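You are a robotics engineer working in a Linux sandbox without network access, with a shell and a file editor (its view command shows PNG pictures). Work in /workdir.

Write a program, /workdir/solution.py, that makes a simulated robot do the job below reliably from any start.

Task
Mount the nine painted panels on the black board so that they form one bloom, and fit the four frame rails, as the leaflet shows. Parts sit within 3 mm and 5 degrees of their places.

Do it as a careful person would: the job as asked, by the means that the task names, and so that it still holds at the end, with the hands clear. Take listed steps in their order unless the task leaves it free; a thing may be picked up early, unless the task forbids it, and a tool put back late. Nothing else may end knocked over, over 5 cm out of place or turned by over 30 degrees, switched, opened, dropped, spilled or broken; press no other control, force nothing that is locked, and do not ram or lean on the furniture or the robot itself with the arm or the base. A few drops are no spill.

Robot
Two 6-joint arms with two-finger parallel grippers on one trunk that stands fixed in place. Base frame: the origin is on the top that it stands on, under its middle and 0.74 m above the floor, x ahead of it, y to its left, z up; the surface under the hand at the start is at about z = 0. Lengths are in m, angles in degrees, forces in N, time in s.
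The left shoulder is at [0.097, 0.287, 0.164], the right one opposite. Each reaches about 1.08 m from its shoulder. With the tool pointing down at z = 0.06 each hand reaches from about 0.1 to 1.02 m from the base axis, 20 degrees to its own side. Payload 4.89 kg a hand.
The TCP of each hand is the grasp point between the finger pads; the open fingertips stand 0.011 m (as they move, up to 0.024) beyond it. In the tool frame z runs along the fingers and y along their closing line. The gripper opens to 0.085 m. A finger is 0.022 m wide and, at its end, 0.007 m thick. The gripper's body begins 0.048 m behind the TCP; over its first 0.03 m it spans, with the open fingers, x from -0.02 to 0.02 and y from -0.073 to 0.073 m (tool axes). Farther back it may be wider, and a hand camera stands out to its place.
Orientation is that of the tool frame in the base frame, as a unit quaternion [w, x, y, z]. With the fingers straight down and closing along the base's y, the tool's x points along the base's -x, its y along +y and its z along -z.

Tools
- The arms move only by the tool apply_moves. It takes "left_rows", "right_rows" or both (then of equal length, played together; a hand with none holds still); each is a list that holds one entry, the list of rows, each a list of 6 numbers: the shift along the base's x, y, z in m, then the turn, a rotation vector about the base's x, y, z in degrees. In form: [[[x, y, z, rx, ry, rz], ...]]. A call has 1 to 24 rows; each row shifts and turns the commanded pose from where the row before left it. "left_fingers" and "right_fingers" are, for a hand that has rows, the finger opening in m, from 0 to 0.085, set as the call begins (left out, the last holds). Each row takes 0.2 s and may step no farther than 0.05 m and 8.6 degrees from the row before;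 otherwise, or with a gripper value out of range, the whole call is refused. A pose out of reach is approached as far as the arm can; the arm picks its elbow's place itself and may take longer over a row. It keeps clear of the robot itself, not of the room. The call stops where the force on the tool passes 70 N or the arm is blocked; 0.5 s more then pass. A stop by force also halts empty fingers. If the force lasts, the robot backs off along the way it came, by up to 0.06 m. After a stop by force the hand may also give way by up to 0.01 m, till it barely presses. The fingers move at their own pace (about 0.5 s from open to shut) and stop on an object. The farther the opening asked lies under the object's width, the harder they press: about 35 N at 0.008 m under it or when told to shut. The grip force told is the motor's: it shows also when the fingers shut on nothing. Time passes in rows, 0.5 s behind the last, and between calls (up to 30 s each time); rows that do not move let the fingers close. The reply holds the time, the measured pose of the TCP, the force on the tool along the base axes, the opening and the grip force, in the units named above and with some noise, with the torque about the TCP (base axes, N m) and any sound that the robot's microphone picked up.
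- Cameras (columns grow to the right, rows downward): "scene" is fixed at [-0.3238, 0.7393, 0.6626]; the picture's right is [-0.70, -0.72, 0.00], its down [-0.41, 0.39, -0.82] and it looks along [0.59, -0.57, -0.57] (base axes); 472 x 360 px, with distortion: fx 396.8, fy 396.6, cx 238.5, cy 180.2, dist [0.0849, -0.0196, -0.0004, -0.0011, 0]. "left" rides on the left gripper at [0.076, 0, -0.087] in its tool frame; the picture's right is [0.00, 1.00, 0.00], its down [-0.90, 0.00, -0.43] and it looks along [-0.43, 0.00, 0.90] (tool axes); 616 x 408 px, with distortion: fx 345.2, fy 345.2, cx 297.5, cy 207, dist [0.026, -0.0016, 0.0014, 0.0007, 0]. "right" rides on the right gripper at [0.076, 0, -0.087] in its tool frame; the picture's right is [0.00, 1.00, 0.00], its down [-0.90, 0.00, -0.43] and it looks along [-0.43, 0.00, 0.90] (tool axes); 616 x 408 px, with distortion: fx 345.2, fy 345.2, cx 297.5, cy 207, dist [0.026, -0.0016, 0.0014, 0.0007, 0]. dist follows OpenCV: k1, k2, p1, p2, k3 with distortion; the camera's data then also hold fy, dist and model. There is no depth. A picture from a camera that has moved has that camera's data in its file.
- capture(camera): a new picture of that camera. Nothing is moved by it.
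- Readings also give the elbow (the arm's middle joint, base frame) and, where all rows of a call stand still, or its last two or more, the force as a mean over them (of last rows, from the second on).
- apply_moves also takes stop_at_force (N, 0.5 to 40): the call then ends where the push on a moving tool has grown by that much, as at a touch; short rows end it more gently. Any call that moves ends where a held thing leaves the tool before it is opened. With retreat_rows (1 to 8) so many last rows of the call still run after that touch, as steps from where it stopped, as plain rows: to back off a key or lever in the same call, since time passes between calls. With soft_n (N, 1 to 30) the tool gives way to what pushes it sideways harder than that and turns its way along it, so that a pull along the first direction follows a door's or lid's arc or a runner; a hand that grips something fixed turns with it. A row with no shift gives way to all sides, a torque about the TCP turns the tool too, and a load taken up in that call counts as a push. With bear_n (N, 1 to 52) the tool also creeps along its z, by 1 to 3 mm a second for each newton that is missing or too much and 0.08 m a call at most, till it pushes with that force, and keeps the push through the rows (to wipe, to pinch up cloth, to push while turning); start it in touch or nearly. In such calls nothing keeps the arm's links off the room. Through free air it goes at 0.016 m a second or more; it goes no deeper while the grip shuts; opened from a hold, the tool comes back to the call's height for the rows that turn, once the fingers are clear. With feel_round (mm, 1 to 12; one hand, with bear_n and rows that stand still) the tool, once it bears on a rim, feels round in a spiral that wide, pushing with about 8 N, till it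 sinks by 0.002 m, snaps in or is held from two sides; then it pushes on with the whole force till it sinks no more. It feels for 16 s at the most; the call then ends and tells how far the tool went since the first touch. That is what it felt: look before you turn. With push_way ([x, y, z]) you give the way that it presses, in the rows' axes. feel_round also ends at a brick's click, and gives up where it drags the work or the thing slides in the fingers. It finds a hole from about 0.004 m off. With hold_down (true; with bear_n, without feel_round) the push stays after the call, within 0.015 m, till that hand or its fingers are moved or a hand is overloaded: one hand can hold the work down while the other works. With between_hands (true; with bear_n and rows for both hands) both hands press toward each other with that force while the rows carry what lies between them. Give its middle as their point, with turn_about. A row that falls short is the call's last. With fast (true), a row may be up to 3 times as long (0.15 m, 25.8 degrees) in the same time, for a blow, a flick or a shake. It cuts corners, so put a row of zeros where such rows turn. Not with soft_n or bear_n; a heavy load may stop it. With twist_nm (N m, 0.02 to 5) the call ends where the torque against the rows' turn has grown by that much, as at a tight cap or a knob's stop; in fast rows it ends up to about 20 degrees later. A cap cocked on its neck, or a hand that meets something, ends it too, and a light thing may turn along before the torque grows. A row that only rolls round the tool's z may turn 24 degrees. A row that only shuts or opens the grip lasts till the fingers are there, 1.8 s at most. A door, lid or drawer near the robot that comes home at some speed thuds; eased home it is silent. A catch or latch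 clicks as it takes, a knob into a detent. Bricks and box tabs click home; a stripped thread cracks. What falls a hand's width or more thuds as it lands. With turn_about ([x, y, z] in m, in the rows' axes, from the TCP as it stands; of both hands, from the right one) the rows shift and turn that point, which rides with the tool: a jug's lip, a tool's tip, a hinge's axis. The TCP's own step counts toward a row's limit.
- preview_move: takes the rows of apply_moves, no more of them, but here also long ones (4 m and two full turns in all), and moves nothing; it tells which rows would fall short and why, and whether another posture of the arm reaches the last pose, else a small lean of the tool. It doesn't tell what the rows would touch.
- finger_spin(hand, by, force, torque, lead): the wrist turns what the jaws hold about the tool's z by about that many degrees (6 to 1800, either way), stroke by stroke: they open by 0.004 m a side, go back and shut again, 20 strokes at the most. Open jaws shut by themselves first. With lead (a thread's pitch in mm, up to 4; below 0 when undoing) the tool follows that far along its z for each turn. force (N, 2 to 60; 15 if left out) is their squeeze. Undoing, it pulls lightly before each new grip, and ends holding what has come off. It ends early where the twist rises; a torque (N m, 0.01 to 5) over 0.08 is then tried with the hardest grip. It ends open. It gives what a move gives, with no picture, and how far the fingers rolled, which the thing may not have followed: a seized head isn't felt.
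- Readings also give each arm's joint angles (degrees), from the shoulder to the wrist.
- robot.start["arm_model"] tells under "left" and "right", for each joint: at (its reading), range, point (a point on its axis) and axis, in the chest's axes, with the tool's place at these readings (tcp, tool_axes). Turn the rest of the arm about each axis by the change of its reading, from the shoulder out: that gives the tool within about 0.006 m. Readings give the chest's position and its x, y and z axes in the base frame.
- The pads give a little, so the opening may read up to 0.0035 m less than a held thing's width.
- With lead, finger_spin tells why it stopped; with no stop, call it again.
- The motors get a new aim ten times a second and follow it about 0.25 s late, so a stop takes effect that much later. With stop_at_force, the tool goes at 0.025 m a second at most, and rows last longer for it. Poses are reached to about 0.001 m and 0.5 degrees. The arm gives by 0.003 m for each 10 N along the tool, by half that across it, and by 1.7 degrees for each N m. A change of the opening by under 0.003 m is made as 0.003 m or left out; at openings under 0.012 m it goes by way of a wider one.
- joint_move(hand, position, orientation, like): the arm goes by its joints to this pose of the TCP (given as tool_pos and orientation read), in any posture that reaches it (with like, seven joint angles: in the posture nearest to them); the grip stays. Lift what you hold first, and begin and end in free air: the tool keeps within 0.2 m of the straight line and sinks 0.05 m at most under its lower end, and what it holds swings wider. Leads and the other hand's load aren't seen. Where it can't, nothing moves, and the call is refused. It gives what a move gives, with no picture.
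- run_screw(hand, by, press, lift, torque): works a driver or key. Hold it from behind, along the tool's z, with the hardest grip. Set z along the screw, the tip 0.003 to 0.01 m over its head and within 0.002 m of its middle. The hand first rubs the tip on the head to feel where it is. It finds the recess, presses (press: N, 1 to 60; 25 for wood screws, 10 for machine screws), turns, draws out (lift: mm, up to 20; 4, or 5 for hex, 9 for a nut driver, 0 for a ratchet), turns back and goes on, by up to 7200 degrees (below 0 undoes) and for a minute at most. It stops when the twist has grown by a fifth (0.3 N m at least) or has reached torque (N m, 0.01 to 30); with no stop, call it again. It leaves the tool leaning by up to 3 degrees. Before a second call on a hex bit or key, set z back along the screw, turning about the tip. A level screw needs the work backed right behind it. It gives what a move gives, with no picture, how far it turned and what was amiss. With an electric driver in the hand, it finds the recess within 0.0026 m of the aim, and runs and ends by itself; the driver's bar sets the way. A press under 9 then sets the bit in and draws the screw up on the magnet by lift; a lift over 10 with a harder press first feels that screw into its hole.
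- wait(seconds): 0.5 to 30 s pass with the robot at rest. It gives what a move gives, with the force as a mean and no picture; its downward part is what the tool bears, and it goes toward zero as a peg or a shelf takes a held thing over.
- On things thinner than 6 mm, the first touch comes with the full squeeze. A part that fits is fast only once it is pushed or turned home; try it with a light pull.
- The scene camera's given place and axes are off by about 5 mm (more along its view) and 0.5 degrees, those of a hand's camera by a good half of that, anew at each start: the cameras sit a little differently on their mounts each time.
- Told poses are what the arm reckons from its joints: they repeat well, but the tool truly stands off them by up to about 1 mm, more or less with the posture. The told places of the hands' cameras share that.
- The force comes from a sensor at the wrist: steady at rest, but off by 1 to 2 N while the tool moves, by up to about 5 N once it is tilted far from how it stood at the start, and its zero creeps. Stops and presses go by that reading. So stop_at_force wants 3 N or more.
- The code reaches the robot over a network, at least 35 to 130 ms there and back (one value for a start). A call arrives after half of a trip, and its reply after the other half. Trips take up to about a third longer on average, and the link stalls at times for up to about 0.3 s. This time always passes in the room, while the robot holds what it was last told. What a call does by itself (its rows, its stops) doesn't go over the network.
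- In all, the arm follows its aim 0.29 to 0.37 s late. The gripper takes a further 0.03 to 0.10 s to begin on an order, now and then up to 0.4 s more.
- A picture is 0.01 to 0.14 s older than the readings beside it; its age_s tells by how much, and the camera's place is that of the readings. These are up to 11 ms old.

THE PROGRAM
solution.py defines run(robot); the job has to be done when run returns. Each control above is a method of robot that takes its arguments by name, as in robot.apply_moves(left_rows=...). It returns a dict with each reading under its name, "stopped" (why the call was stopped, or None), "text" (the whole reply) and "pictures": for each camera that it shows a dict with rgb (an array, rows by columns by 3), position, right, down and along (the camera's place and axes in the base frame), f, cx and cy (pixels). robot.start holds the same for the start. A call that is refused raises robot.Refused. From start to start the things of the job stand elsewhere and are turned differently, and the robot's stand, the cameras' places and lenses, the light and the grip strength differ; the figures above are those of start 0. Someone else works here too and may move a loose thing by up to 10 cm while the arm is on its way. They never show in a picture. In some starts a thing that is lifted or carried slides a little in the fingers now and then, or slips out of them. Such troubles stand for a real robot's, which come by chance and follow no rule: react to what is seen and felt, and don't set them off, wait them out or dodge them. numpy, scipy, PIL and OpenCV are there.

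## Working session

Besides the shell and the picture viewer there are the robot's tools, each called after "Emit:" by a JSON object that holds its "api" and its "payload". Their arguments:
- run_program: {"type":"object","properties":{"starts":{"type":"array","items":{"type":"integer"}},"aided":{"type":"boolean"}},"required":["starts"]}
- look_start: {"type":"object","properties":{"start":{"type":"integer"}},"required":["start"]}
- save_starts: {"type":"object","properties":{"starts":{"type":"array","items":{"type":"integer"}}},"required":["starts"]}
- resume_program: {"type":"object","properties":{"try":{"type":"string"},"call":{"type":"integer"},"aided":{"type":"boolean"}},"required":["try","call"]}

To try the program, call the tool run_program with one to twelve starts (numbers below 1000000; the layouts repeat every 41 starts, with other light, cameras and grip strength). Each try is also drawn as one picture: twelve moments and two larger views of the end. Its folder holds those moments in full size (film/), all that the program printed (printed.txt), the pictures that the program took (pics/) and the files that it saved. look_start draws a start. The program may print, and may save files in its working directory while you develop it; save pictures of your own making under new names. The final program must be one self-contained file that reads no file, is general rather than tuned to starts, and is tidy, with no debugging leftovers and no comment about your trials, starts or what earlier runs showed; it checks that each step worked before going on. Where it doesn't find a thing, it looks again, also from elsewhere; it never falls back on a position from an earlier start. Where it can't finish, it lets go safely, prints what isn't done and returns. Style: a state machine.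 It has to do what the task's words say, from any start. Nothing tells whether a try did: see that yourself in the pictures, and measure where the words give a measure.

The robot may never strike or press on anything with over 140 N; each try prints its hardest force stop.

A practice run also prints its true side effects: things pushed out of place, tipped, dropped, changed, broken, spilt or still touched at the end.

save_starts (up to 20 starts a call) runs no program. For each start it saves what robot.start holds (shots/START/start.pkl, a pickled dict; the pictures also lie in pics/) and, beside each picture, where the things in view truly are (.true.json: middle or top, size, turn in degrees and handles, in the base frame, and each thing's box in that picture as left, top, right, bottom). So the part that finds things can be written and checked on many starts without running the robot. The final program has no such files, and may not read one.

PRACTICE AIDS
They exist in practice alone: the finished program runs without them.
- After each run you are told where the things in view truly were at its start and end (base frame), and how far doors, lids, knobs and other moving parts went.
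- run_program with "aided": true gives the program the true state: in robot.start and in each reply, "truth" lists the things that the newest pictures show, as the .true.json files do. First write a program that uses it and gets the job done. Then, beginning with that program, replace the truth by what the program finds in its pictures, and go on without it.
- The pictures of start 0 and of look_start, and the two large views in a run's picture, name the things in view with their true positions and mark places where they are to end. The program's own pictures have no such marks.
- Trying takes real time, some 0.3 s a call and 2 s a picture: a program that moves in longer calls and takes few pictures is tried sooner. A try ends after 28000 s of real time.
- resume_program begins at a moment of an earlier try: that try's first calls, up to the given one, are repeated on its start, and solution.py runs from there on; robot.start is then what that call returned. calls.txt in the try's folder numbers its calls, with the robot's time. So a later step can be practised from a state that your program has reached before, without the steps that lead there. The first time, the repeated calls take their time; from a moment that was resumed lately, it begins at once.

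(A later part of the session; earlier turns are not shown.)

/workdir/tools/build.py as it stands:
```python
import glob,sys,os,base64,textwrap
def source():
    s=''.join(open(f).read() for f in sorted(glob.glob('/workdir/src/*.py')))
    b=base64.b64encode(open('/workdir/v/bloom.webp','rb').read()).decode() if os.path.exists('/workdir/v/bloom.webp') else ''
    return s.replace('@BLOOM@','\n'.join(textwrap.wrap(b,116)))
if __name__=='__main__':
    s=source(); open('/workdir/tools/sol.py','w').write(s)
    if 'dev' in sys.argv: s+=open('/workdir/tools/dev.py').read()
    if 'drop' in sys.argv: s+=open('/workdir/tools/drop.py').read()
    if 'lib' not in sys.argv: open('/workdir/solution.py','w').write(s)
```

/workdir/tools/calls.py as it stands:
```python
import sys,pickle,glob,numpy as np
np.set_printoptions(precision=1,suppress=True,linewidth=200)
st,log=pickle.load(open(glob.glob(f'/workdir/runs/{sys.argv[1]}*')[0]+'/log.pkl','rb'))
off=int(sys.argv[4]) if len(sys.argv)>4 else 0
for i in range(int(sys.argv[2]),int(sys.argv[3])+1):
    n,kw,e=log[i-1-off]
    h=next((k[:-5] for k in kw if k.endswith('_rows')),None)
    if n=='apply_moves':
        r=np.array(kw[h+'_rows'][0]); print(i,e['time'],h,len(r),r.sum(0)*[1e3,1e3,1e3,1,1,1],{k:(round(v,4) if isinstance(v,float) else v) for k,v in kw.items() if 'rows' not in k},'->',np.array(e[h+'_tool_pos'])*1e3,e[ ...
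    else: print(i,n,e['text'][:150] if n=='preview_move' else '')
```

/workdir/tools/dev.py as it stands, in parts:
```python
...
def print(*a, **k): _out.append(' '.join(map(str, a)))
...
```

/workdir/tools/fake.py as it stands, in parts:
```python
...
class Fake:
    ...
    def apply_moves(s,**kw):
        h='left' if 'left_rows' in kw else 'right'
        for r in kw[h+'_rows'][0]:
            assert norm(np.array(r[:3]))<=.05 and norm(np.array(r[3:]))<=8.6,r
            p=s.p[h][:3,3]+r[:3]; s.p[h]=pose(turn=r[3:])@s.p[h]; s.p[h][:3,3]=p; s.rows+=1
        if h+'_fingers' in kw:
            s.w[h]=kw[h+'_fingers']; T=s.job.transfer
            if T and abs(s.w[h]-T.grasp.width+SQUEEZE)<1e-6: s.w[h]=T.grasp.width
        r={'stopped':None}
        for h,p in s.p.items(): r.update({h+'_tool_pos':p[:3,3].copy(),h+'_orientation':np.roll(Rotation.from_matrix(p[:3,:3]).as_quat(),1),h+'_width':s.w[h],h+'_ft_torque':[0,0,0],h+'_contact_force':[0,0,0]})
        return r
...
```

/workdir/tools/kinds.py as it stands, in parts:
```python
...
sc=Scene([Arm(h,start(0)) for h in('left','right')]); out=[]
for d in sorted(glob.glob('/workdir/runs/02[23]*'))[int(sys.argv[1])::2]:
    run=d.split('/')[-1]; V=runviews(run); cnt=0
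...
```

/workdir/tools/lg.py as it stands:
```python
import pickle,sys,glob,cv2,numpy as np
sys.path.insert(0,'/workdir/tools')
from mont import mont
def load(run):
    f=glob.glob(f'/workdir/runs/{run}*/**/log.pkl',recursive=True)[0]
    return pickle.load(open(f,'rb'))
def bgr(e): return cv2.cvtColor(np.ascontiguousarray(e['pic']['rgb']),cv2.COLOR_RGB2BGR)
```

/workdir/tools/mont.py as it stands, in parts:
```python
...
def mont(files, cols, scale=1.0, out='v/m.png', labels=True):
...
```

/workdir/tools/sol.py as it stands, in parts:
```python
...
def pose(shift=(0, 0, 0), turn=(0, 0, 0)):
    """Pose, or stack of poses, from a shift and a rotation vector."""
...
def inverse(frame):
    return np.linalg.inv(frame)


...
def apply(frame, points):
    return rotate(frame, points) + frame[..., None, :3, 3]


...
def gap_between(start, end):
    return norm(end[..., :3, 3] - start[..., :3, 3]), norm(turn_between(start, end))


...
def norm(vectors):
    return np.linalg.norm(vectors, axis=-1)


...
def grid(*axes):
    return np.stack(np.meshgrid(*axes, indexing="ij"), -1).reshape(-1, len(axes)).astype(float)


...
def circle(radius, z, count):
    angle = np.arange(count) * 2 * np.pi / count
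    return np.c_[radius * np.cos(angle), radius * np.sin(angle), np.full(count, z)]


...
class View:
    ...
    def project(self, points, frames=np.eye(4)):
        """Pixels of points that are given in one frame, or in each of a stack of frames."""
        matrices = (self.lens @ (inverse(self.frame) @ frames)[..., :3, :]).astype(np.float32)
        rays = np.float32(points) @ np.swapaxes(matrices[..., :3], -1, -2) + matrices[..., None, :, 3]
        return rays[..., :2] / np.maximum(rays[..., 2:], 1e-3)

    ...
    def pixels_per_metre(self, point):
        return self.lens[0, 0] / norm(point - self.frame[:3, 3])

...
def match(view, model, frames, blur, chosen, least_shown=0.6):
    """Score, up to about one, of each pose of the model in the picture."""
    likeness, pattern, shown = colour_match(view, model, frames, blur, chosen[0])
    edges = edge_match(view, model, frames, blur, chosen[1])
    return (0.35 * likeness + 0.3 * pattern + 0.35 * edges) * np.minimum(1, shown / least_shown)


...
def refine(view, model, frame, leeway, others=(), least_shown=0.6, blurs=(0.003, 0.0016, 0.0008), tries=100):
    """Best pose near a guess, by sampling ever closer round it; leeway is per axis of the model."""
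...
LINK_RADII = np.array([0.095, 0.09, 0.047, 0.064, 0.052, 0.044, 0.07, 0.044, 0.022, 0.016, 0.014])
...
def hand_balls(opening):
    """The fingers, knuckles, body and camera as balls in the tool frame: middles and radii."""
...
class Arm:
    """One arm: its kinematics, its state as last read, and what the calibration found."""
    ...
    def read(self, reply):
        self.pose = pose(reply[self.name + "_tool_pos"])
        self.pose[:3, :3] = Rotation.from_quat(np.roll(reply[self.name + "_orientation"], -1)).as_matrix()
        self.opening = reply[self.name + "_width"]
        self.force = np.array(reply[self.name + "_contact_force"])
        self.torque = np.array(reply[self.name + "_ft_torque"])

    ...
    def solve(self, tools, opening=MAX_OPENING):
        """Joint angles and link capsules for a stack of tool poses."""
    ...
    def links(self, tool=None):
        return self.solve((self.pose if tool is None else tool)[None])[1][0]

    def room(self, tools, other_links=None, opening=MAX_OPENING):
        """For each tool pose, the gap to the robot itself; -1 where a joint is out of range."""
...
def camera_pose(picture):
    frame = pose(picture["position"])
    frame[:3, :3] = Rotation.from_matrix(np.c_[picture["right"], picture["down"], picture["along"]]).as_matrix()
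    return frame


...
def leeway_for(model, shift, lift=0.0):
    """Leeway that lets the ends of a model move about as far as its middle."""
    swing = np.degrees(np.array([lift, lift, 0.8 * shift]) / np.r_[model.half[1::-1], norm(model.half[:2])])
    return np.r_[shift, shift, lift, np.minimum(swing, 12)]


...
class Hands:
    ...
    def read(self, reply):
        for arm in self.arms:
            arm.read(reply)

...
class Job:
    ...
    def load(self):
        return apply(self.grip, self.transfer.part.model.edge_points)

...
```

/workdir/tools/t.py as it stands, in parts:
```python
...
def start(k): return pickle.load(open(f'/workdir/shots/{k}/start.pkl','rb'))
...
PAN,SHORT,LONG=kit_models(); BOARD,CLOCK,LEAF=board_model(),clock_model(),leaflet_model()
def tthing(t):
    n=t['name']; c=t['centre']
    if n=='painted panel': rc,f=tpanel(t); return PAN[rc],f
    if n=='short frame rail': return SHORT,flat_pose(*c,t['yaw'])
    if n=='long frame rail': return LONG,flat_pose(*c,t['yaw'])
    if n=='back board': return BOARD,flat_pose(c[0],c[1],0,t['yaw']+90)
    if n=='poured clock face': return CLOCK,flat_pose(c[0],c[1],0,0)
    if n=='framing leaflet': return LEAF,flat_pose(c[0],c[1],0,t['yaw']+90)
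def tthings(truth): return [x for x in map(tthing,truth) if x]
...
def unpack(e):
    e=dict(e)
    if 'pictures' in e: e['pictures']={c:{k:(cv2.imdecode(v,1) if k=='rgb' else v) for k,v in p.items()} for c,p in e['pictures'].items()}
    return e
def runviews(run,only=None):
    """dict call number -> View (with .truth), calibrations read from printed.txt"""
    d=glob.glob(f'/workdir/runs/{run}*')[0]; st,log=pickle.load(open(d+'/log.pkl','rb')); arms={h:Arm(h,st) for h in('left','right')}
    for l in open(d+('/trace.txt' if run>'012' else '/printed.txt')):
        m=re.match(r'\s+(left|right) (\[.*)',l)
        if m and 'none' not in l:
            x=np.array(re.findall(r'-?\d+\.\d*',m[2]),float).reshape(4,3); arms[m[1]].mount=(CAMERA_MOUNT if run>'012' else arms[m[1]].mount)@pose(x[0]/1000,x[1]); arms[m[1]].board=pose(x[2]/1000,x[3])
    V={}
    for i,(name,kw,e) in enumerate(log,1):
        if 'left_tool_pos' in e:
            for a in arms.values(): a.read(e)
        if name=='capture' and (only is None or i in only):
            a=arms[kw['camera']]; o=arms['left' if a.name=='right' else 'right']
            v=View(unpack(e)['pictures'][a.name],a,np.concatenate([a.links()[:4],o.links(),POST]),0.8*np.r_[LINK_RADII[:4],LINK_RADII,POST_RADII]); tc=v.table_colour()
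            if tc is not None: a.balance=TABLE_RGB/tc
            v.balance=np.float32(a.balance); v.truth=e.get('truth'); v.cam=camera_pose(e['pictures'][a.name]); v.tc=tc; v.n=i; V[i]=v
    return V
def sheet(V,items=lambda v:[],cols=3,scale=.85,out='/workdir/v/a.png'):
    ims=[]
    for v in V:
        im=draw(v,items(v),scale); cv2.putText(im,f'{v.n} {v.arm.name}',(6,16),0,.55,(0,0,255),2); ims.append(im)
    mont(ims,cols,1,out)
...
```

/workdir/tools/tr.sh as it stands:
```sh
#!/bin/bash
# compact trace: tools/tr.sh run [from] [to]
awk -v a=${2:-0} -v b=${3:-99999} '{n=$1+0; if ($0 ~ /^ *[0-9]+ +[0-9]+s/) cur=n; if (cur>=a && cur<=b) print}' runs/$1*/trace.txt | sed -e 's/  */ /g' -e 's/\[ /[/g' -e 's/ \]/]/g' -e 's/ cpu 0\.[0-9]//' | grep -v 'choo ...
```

```bash
cd /workdir; bash tools/tr.sh 031 0 75
```

```text
 2 1071s cpu15.4 survey>choose missing | l[431, 215, 264, 430, 535, 306, 237, 443] s[498, 212, 53, 417, 403, 28, 251, 362] l[154, 166, 192, 299, 390, 234, 50, 143] s[57, 
 6 1071s cpu 6.0 plan>approach left short rail TIPPED1 at [0.369 -0.205 0.009] w 0.022 tilt 0 cost 1.4 open 0.044 out 0.000 rel 0.0 RELAY [0.44 0.16 0.079]
 6 1110s cpu 2.0 approach>grasp err [0.4 0.2 -0.2] 0.1 tilt 0.0/90
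 16 1118s grasp>lift w 0.0220 F [-0.4 -0.1 -0.2]
 25 1161s hand_over>carry 
 37 1170s insert>release dz 0.8 calls 1 F [-0.9 -1.6 6.5]
 42 1177s plan>approach left short rail at [0.44 0.16 0.011] w 0.018 tilt 0 cost 1.4 open 0.040 out 0.000 rel 0.0055 SEAT
 42 1190s cpu 1.7 approach>grasp err [-0. 0.3 -0.2] -0.2 tilt 0.0/0
 51 1198s grasp>lift w 0.0180 F [0.2 -0.1 0.6]
 57 1207s align>insert B [-0.7 -0.1] -0.16 slid [0.1 0.4 1.] [0. -0.1 0.3] rel 0.0055 err [-0.4 0.1 -1.2] -0.1 tilt 0.5/1
 61 1209s insert>work_in dz 5.2 calls 1 F [0.2 0.7 0.]
 62 1223s work_in>check_entry dz -1.7 calls 3 F [0.5 -1.9 0.8]
 65 1224s check_entry>release slid [0. 0.2 -1.1] [0. -0.6 -0.2] rel 0.0055 | off [-0. 1.4 -0.8] [-1. -0.3 -0.2] max 1.9 -0.1 err [-0.4 0.2 -0.8] -0.3 tilt 1.0/1
 72 1238s verify>choose left short rail err [0.4 0.2 -0.8] 0.1 tilt 0.8/0 | off [0.3 0. -0.8] [-0.7 -0.1 -0.] max 0.4 -0.5
```

View /workdir/runs/031_start445/film.png

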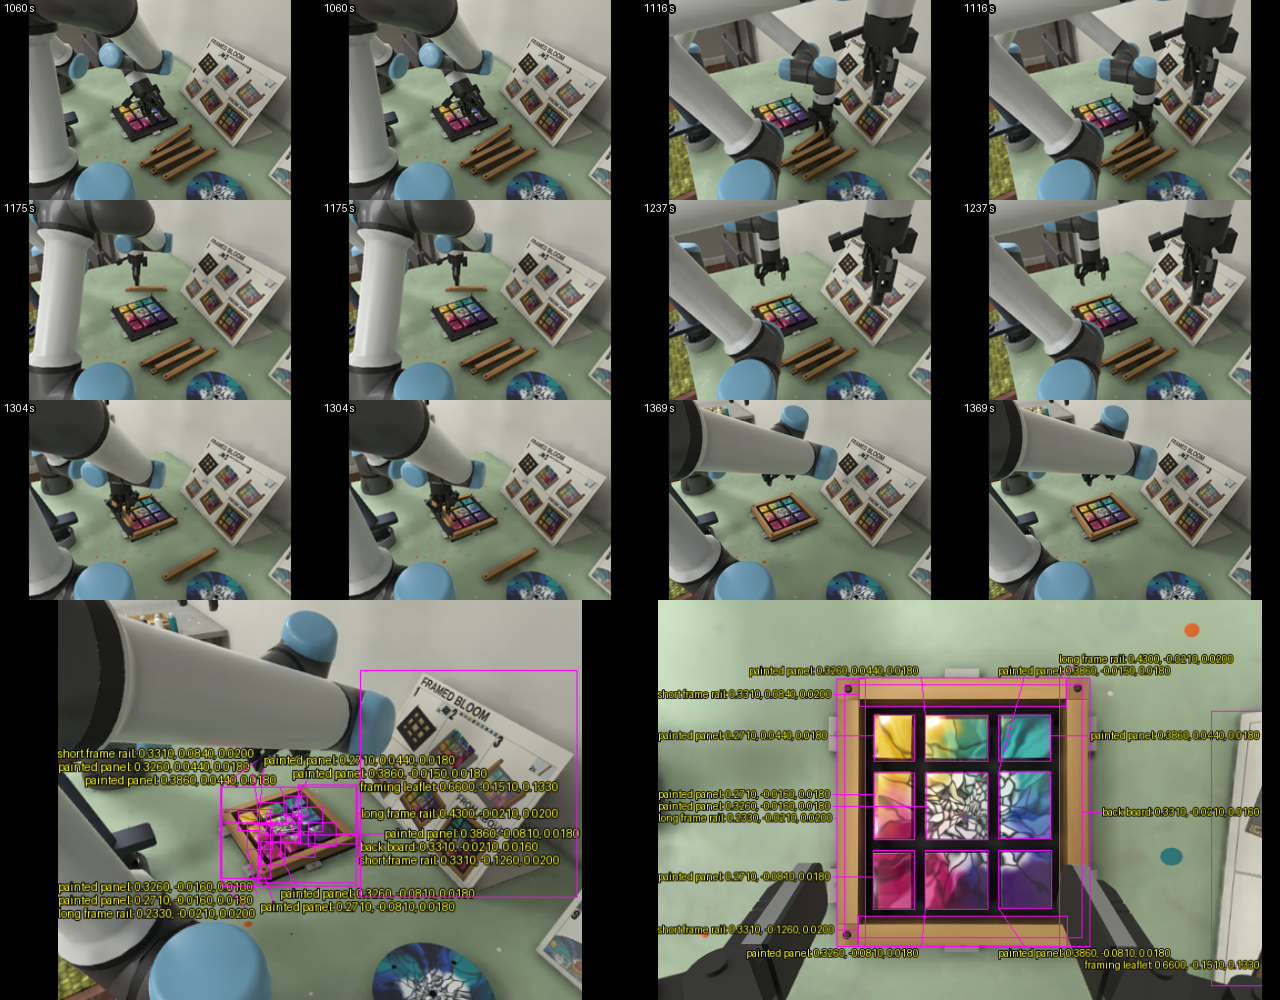

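```bash
cd /workdir; grep -n "panel 7" runs/026_start445/trace.txt | cut -c1-220 | head -20; python3 tools/calls.py 026_start445 496 508 | cut -c1-200; cat > tools/x.py <<'E'
from t import *
V=runviews('026_start445',range(470,512))
print(list(V))
m=PAN[2,0]
ims=[]
for n,v in V.items():
    T=[f for mm,f in tthings(v.truth) if mm is m]
    if not T: continue
    if norm(T[0][:2,3]-[.352,.159])>.01: continue
    f,s=refine(v,m,T[0],leeway_for(m,.003),least_shown=.85)
    print(n,T[0][:3,3],round(s,2),v.project(np.zeros((1,3)),T[0]),v.pixels_per_metre(T[0][:3,3]))
    ims.append(v)
sheet(ims[-4:],lambda v:[(mm,f) for mm,f in tthings(v.truth) if mm is m],2,1.0)
E
cd tools; python3 x.py
```

```text
6:  78   152s cpu 0.0 choose>plan panel 7 try 1
7:  78   152s cpu 0.1 plan>approach left panel 7 at [0.389 0.208 0.009] w 0.038 tilt 0 cost 0.0 open 0.060 out 0.000 rel 0.0 SEAT
9:grasp: the fingers did not close on panel 7
12:  89   170s cpu 0.0 choose>seek panel 7 try 1
13:  89   178s cpu 0.9 seek>choose missing  | panel 7 [0.338 0.266 0.009] yaw 12 err [ 0.5 -0.5  0. ] 1.6 tilt 0.0/0 | s[834, 415] l[71, 382] s[937, 757] l[423, 527]
14:  94   178s cpu 0.0 choose>plan panel 7 try 2
15:  94   178s cpu 0.1 plan>approach left panel 7 at [0.338 0.266 0.009] w 0.038 tilt 0 cost 0.0 open 0.060 out 0.000 rel 0.0 SEAT
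18:   DROPPED panel 7 
22: 109   202s cpu 0.0 choose>seek panel 7 try 2
23: 109   206s cpu 4.2 seek>choose missing  | panel 7 TIPPED4 [0.352 0.22  0.011] yaw 157 err [ 0.9 -1.1  1.8] 1.0 tilt 9.3/180 | s[834, 415] l[71, 382] s[937, 757] l[423, 527]
24: 113   206s cpu 0.0 choose>plan panel 7 try 3
25: 113   206s cpu 2.3 plan>approach left panel 7 TIPPED4 at [0.352 0.22  0.011] w 0.033 tilt 40 cost 4.0 open 0.055 out 0.000 rel 0.0 RELAY [0.41  0.16  0.019]
121: 380   706s cpu 0.0 choose>plan panel 7 try 4
122: 380   706s cpu 2.0 plan>approach left panel 7 TIPPED4 at [0.352 0.221 0.009] w 0.038 tilt 40 cost 4.0 open 0.060 out 0.000 rel 0.0 RELAY [0.35  0.16  0.017]
126: 396   742s cpu 0.0 choose>seek panel 7 try 4
127: 396   747s cpu10.3 seek>choose missing  | panel 7 TIPPED4 [0.35  0.159 0.016] yaw -142 err [ 0.4 -0.3 -0.5] 127.6 tilt 89.7/90 | s[834, 415] l[71, 382] s[937, 757] l[423, 527]
128: 400   747s cpu 0.0 choose>plan panel 7 try 5
129: 400   747s cpu 3.4 plan>approach right panel 7 TIPPED4 at [0.35  0.159 0.016] w 0.038 tilt 50 cost 5.0 open 0.060 out 0.000 rel 0.0 RELAY [0.35  0.16  0.017]
133: 420   806s cpu 0.0 choose>seek panel 7 try 5
134: 420   809s cpu 9.9 seek>choose missing  | panel 7 TIPPED3 [0.351 0.16  0.016] yaw -1 err [-0.1  0.8 -0.5] -0.2 tilt 0.0/90 | s[834, 415] l[71, 382] s[937, 757] l[423, 527]
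496 wait 
497 capture 
498 preview_move every row is in reach
499 preview_move every row is in reach
500 preview_move every row is in reach
501 970.0 left 12 [ 73.  149.5 -12.8 -19.2  45.2  -9.9] {'left_fingers': 0.06} -> [459.1 194.1 107.7] [-0.371, 0.091, 0.91, -0.16] F [0.5, -0.5, 3.6] T [0.19, -0.33, -0.05] w 0.06 0.1  []
502 wait 
503 capture 
504 preview_move every row is in reach
505 preview_move every row is in reach
506 preview_move every row is in reach
507 989.7 left 8 [132.2  24.    3.6   6.5  25.4   2.6] {'left_fingers': 0.055} -> [520.8 207.1 120.2] [-0.492, 0.038, 0.858, -0.147] F [0.5, 0.0, 2.9] T [0.14, -0.33, -0.01] w 0.0548 0.1 stopped in ro
508 preview_move every row is in reach
[477, 487, 492, 497, 503, 511]
477 [0.351 0.16  0.009] 0.88 [[444.457  73.483]] 1756.0943677728687
487 [0.351 0.16  0.009] 0.8 [[542.771 136.872]] 1744.0932539871362
492 [0.351 0.16  0.009] 0.34 [[609.503 156.887]] 2019.1380762277734
497 [0.351 0.16  0.009] 0.8 [[500.961 116.094]] 1494.0866071891776
503 [0.351 0.16  0.009] 0.67 [[294.316 156.106]] 1394.0172603640208
511 [0.351 0.16  0.009] 0.89 [[310.93  207.622]] 1340.881936129993
```

View /workdir/v/a.png

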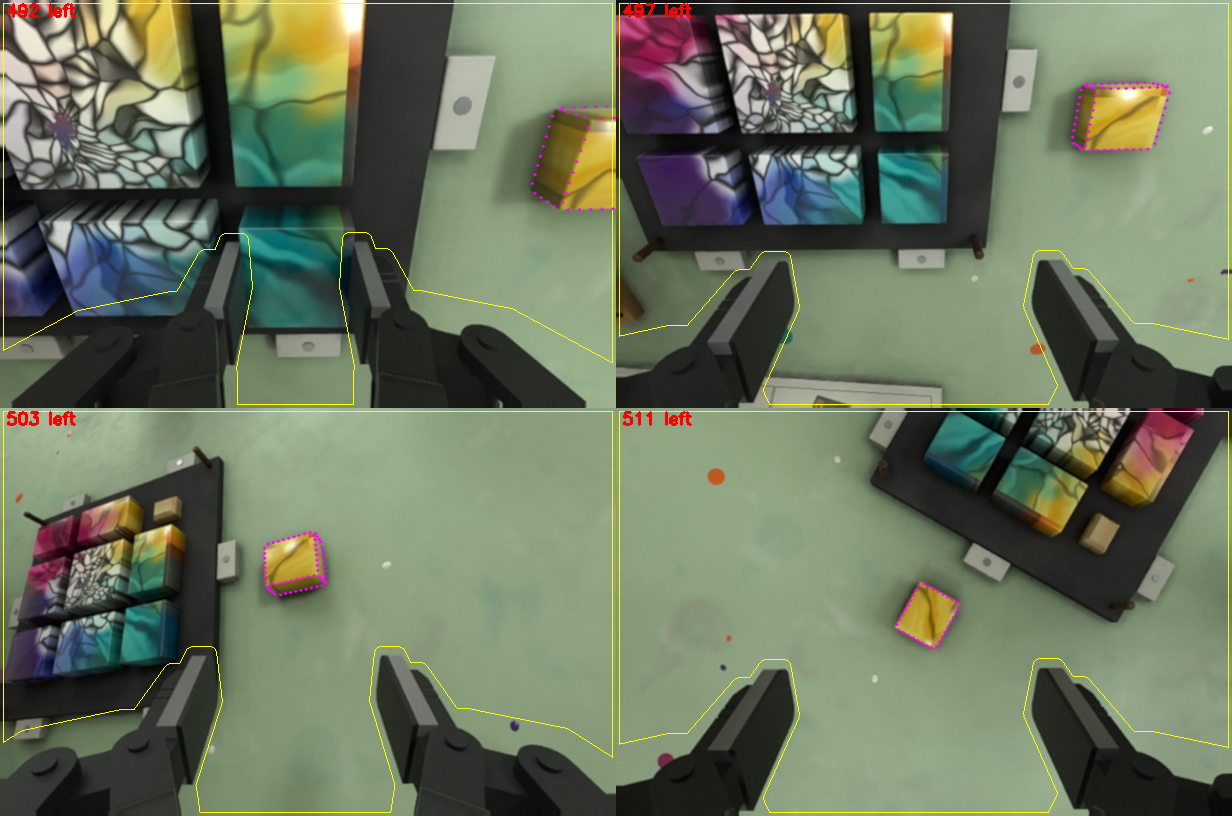

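```bash
cd /workdir; cat > tools/x.py <<'E'
from t import *
st,log=pickle.load(open('/workdir/runs/026_start445/log.pkl','rb'))
a=Arm('left',st); a.read(log[506][2]); L=a.links()
print(np.c_[L.reshape(-1,6),LINK_RADII, L[:,:,0].max(1)+LINK_RADII])
ims=[]
for k in (445%41,0,8,9,21,17):
    s=start(k); p=s['pictures']['scene']; im=cv2.cvtColor(np.asarray(p['rgb']),cv2.COLOR_RGB2BGR); im=cv2.resize(im,None,fx=1.3,fy=1.3)
    C=inverse(camera_pose(p)); K=np.array([[p['f'],0,p['cx']],[0,p['fy'],p['cy']],[0,0,1]])
    T=tthings([t for f in glob.glob(f'/workdir/shots/{k}/pics/*.true.json') for t in json.load(open(f))['things']])
    print(k,{m.name:f[:2,3] for m,f in T if m in(BOARD,LEAF)})
    for x,c in ((.7,(255,0,0)),(.75,(0,255,0)),(.8,(0,0,255)),(.85,(0,255,255))):
        P=apply(C,grid((x,),np.arange(-.8,1.2,.04),(0,))); P=P[(P[:,2]>.1)&(norm(P[:,:2])/P[:,2]<.9)]
        for u in cv2.projectPoints(P,np.zeros(3),np.zeros(3),K,np.array(p['dist']))[0][:,0]: cv2.circle(im,tuple((u*1.3).round().astype(int)),1,c,-1)
    cv2.putText(im,str(k),(5,20),0,.7,(0,0,255),2); ims.append(im)
mont(ims,2,1,'/workdir/v/a.png')
E
cd tools; python3 x.py
```

```text
[[0.06  0.42  0.    0.06  0.42  0.164 0.095 0.155]
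 [0.06  0.42  0.164 0.054 0.278 0.164 0.09  0.15 ]
 [0.054 0.282 0.164 0.325 0.271 0.491 0.047 0.372]
 [0.331 0.409 0.491 0.325 0.271 0.491 0.064 0.395]
 [0.331 0.409 0.491 0.684 0.395 0.322 0.052 0.736]
 [0.684 0.395 0.322 0.679 0.261 0.322 0.044 0.728]
 [0.683 0.261 0.315 0.728 0.259 0.235 0.07  0.798]
 [0.748 0.264 0.246 0.589 0.224 0.158 0.044 0.792]
 [0.576 0.172 0.163 0.568 0.268 0.134 0.022 0.598]
 [0.556 0.242 0.225 0.556 0.242 0.225 0.016 0.572]
 [0.524 0.167 0.132 0.517 0.248 0.108 0.014 0.538]]
35 {'leaflet': array([ 0.66 , -0.151]), 'board': array([ 0.332, -0.02 ])}
0 {'leaflet': array([0.607, 0.139]), 'board': array([0.282, 0.08 ])}
8 {}
9 {'leaflet': array([ 0.654, -0.003])}
21 {'leaflet': array([ 0.654, -0.181])}
17 {}
```

View /workdir/v/a.png

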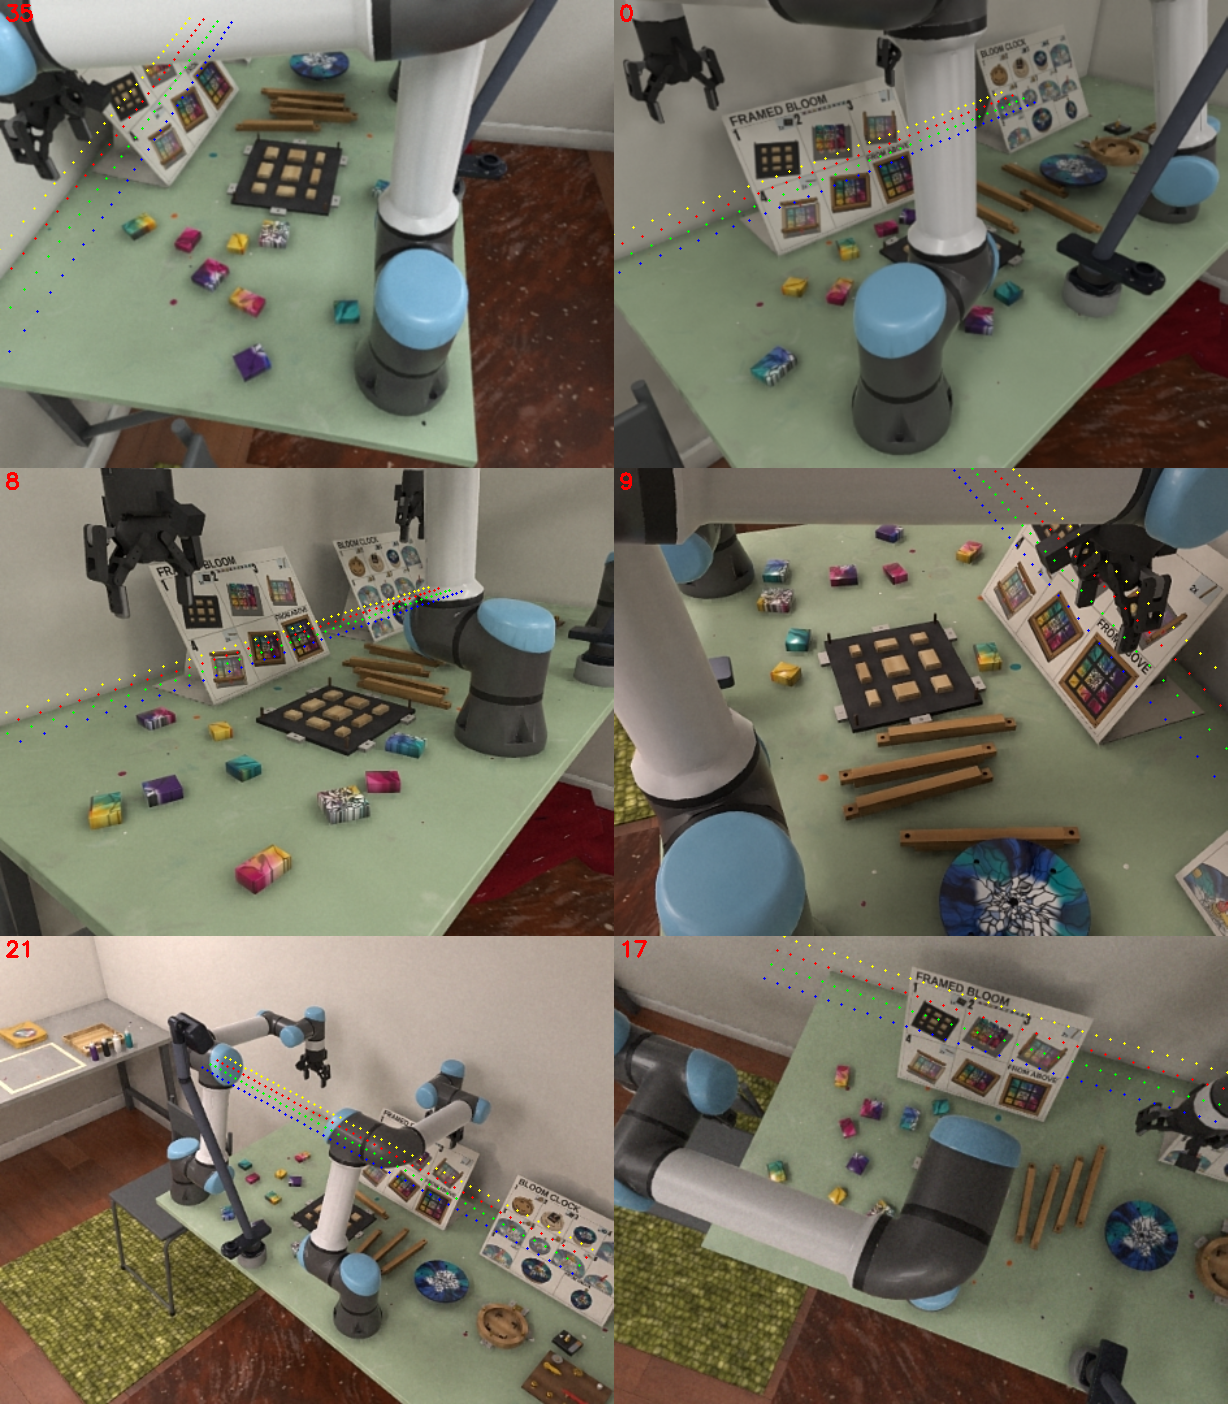

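```bash
cd /workdir; python3 tools/calls.py 026_start446 240 250 | cut -c1-260; cat > tools/x.py <<'E'
from t import *
st,log=pickle.load(open('/workdir/runs/026_start446/log.pkl','rb'))
a=Arm('left',st)
prev=None
for i in range(236,247):
    name,kw,e=log[i]
    if name=='apply_moves':
        h='left' if 'left_rows' in kw else 'right'; a=Arm(h,st); a.read(prev); p=a.pose.copy()
        for r in kw[h+'_rows'][0]:
            q=p[:3,3]+r[:3]; p=pose(turn=r[3:])@p; p[:3,3]=q
        a.read(e); print(i+1,h,len(kw[h+'_rows'][0]),gap_between(a.pose,p),e[h+'_joint angles'],a.solve(p[None])[0],e['text'][:200].replace('\n',' '))
    if 'left_tool_pos' in e: prev=e
# how near to the wall did the arms come in the ordinary runs
for d in sorted(glob.glob('/workdir/runs/02[23]*')):
    st,log=pickle.load(open(d+'/log.pkl','rb')); arms=[Arm(h,st) for h in('left','right')]; bx=None; m=0
    for name,kw,e in log:
        for t in e.get('truth') or []:
            if t['name']=='back board': bx=t['centre'][0]
        if name=='apply_moves':
            for a in arms:
                a.read(e); mid,r=hand_balls(.085); m=max(m,(apply(a.pose,mid)[:,0]+r).max(),a.links()[4:8,:,0].max()+.058)
    print(d[-12:],round(m-bx,3),end='; ')
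E
cd tools; python3 x.py
```

```text
240 capture 
241 preview_move every row is in reach
242 preview_move every row is in reach
243 preview_move every row is in reach
244 445.8 left 24 [116.   29.6   0.  -37.9  56.  133. ] {'left_fingers': 0.055} -> [175.  224.4 156.1] [0.097, 0.761, 0.641, 0.016] F [-1.1, 0.0, 0.1] T [0.04, -0.17, 0.0] w 0.0547 0.1  []
245 450.9 left 22 [ 88.9  22.6 -23.9  21.9  51.6  50.8] {'left_fingers': 0.055} -> [262.8 247.9 132.2] [-0.328, 0.351, 0.868, -0.125] F [-0.2, 0.8, -1.3] T [-0.1, 0.11, 0.08] w 0.0547 0.1  []
246 preview_move every row is in reach
247 preview_move every row is in reach
248 preview_move every row is in reach
249 454.5 left 12 [190.4 230.2 -30.7 -14.2 -40.8 -34.6] {'left_fingers': 0.06} -> [453.4 478.2 101. ] [0.001, 0.655, 0.756, 0.001] F [-0.5, 0.4, -0.3] T [-0.06, -0.07, 0.0] w 0.0608 0.0  []
250 wait Traceback (most recent call last):
  File "/workdir/tools/x.py", line 8, in <module>
    h='left' if 'left_rows' in kw else 'right'; a=Arm(h,st); a.read(prev); p=a.pose.copy()
                                                             ~~~~~~^^^^^^
  File "/workdir/tools/sol.py", line 827, in read
    self.pose = pose(reply[self.name + "_tool_pos"])
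                     ~~~~~^^^^^^^^^^^^^^^^^^^^^^^^^
TypeError: 'NoneType' object is not subscriptable
```

```bash
cd /workdir/tools; sed -i 's/^prev=None/prev=[e for n,k,e in log[:236] if "left_tool_pos" in e][-1]/' x.py; python3 x.py
```

```text
238 left 12 (np.float64(0.0007700277744843569), np.float64(0.16757515459679032)) [63.8, -46.5, 0.0, 151.7, 117.2, 112.7, -118.6] [[  63.667  -46.378  151.775  117.344  112.696 -118.739]] time: 429.7 left_tool_pos: [0.1182, 0.2099, 0.1558] left_orientation: [0.001, 0.975, 0.001, 0.221] left_contact_force: [-0.1, -0.1, 0.2] left_mean force: [-0.41, -0.3, 0.19] left_ft_torque: [0.06, 0.0
244 left 24 (np.float64(0.06108908063191335), np.float64(68.30052205712309)) [17.3, -59.4, 0.0, 150.1, 101.1, 85.6, -82.2] [[ -4.526 -36.995 141.014  88.731  75.715 -43.791]] time: 445.8 left_tool_pos: [0.175, 0.2244, 0.1561] left_orientation: [0.097, 0.761, 0.641, 0.016] left_contact_force: [-1.1, 0.0, 0.1] left_ft_torque: [0.04, -0.17, 0.0] left_width: 0.0547 left_grasp_
245 left 22 (np.float64(0.0013622601772340195), np.float64(0.47742175325561387)) [6.4, -3.9, 0.0, 125.9, 81.0, 86.6, -38.9] [[  6.607  -3.913 125.845  81.287  86.594 -38.446]] time: 450.9 left_tool_pos: [0.2628, 0.2479, 0.1322] left_orientation: [-0.328, 0.351, 0.868, -0.125] left_contact_force: [-0.2, 0.8, -1.3] left_mean force: [0.22, 0.72, -1.9] left_ft_torque: [-0.1, 0.
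022_start410 0.386; 022_start412 0.379; 022_start416 0.385; 022_start417 0.379; 022_start419 0.383; 022_start420 0.363; 022_start421 0.383; 022_start422 0.384; 022_start423 0.384; 022_start424 0.385; 022_start426 0.384; 022_start428 0.388; 023_start429 0.383; 023_start430 0.384; 023_start432 0.401; 023_start433 0.385; 023_start434 0.382; 023_start435 0.38; 023_start436 0.382; 023_start437 0.384; 023_start438 0.381; 023_start440 0.387; 023_start441 0.388; 023_start444 0.378; 
```

```bash
cd /workdir/tools; cat > x.py <<'E'
from t import *
st,log=pickle.load(open('/workdir/runs/026_start446/log.pkl','rb'))
e=log[243][2]; print({k:v for k,v in e.items() if k not in('truth','text') and not k.startswith('right')}); print(e['text'][-700:])
a=Arm('left',st); a.read(log[237][2]); p=a.pose.copy(); P=[]
for r in log[243][1]['left_rows'][0]:
    q=p[:3,3]+r[:3]; p=pose(turn=r[3:])@p; p[:3,3]=q; P.append(p)
P=np.array(P); a.read(e)
print(np.c_[P[:,:3,3],a.solve(P)[0],a.room(P),*gap_between(P,a.pose)])
import collections
C=collections.Counter()
for d in sorted(glob.glob('/workdir/runs/02[2-6]*/log.pkl')):
    st,log=pickle.load(open(d,'rb'))
    for n,k,e in log:
        if n=='apply_moves':
            for l in e['text'].split('\n'):
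                if not re.match(r'(time|left_|right_|chest)',l): C[re.sub(r'[-\d.]+','#',l)[:200]]+=1
for k,v in C.most_common(30): print(v,k)
E
python3 x.py
```

```text
{'stopped': None, 'time': 445.8, 'left_tool_pos': [0.175, 0.2244, 0.1561], 'left_orientation': [0.097, 0.761, 0.641, 0.016], 'left_contact_force': [-1.1, 0.0, 0.1], 'left_ft_torque': [0.04, -0.17, 0.0], 'left_width': 0.0547, 'left_grasp_force': 0.1, 'left_joint angles': [17.3, -59.4, 0.0, 150.1, 101.1, 85.6, -82.2], 'left_elbow': [-0.2911, 0.5222, 0.38], 'left hand out of reach, approached as far as the arm can': "row 13 (row 13: the arm would meet the robot's body; short by 0.005 m and 7.0 degrees)", "left joints allow a turn about the tool's z of": [90.0, -250.0], 'chest position': [0.0002, 0.0, 0.164], 'chest axes': [[1.0, 0.0, 0.0], [0.0, 1.0, 0.0], [0.0, 0.0, 1.0]]}
.3, -59.4, 0.0, 150.1, 101.1, 85.6, -82.2]
left_elbow: [-0.2911, 0.5222, 0.38]
left hand out of reach, approached as far as the arm can: row 13 (row 13: the arm would meet the robot's body; short by 0.005 m and 7.0 degrees)
right_tool_pos: [0.3174, -0.2971, 0.2493]
right_orientation: [-0.111, 0.846, 0.487, 0.189]
right_contact_force: [-0.1, 0.1, 0.6]
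right_ft_torque: [-0.03, 0.03, -0.02]
right_width: 0.0851
right_grasp_force: 0.0
right_joint angles: [-31.0, -51.0, 0.0, 135.5, 83.9, 64.7, 89.0]
right_elbow: [-0.22, -0.2439, 0.4309]
left joints allow a turn about the tool's z of: [90.0, -250.0]
chest position: [0.0002, 0.0, 0.164]
chest axes: [[1.0, 0.0, 0.0], [0.0, 1.0, 0.0], [0.0, 0.0, 1.0]]
[[   0.121    0.211    0.156   62.113  -47.355  151.904  117.141  111.698 -116.846    0.045    0.056   79.983]
 [   0.126    0.212    0.156   58.469  -49.136  152.161  116.724  109.52  -113.67     0.043    0.051   73.034]
 [   0.131    0.213    0.156   54.635  -50.893  152.34   116.053  107.204 -110.494    0.042    0.046   65.965]
 [   0.135    0.214    0.156   50.627  -52.598  152.437  115.123  104.772 -107.318    0.038    0.041   58.783]
 [   0.14     0.216    0.156   46.469  -54.217  152.446  113.934  102.25  -104.141    0.033    0.036   51.499]
 [   0.145    0.217    0.156   42.199  -55.708  152.367  112.502   99.676 -100.965    0.029    0.031   44.13 ]
 [   0.15     0.218    0.156   37.865  -57.025  152.198  110.856   97.093  -97.789    0.024    0.026   36.701]
 [   0.155    0.219    0.156   33.528  -58.117  151.941  109.038   94.552  -94.612    0.019    0.02    29.247]
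 [   0.16     0.221    0.156   29.258  -58.935  151.602  107.105   92.104  -91.436    0.015    0.015   21.81 ]
 [   0.165    0.222    0.156   25.127  -59.435  151.189  105.121   89.797  -88.26     0.011    0.01    14.44 ]
 [   0.17     0.223    0.156   21.204  -59.583  150.712  103.156   87.67   -85.083    0.007    0.005    7.188]
 [   0.175    0.224    0.156   17.547  -59.363  150.181  101.271   85.751  -81.907    0.005    0.       0.157]
 [   0.18     0.226    0.156   14.197  -58.775  149.606   99.515   84.051  -78.731    0.005    0.005    6.781]
 [   0.185    0.227    0.156   11.176  -57.833  148.993   97.92    82.568  -75.554    0.006    0.01    13.429]
 [   0.19     0.228    0.156    8.485  -56.568  148.349   96.499   81.291  -72.378    0.008    0.015   19.834]
 [   0.195    0.229    0.156    6.114  -55.017  147.673   95.248   80.199  -69.202    0.011    0.02    25.995]
 [   0.2      0.231    0.156    4.04   -53.22   146.966   94.152   79.271  -66.025    0.016    0.025   31.922]
 [   0.205    0.232    0.156    2.235  -51.222  146.227   93.186   78.483  -62.849    0.021    0.031   37.63 ]
 [   0.21     0.233    0.156    0.668  -49.061  145.453   92.326   77.815  -59.673    0.027    0.036   43.139]
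 [   0.214    0.234    0.156   -0.689  -46.776  144.643   91.544   77.248  -56.497    0.03     0.041   48.466]
 [   0.219    0.236    0.156   -1.863  -44.399  143.795   90.815   76.767  -53.32     0.031    0.046   53.631]
 [   0.224    0.237    0.156   -2.88   -41.959  142.909   90.117   76.358  -50.144    0.033    0.051   58.649]
 [   0.229    0.238    0.156   -3.762  -39.483  141.986   89.434   76.01   -46.968    0.036    0.056   63.535]
 [   0.234    0.239    0.156   -4.526  -36.989  141.027   88.75    75.715  -43.791    0.04     0.061   68.301]]
4747 left joints allow a turn about the tool's z of: [#, #]
2950 right joints allow a turn about the tool's z of: [#, #]
420 hardest press of base, trunk or arm so far: # N
420 stops so far: #
99 the right tool went since the first touch: [#, #, #]
64 stopped in row # (right hand): it sank and bears again, or is held from two sides; the commanded pose is now the measured one
30 the left tool went since the first touch: [#, #, #]
27 stopped in row # (right hand): the force on the tool changed by as much as was asked; the commanded pose now lies on the row's line, as far along as the tool got
19 stopped in row # (left hand): it sank and bears again, or is held from two sides; the commanded pose is now the measured one
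18 stopped in row # (left hand): the force on the tool changed by as much as was asked; the commanded pose now lies on the row's line, as far along as the tool got
5 stopped in row # (left hand): the held thing left the tool; the commanded pose is now the measured one
3 stopped in row # (right hand): the held thing left the tool; the commanded pose is now the measured one
2 heard: thud
1 right hand out of reach, approached as far as the arm can: row # (row #: the arm can't take that pose from this posture; short by # m and # degrees)
1 the left wrist leant on something, up to # N
1 stopped in row # (left hand): the arm was blocked (hand on something outside); the commanded pose is now the measured one
1 left hand out of reach, approached as far as the arm can: row # (row #: the arm would meet the robot's body; short by # m and # degrees)
```

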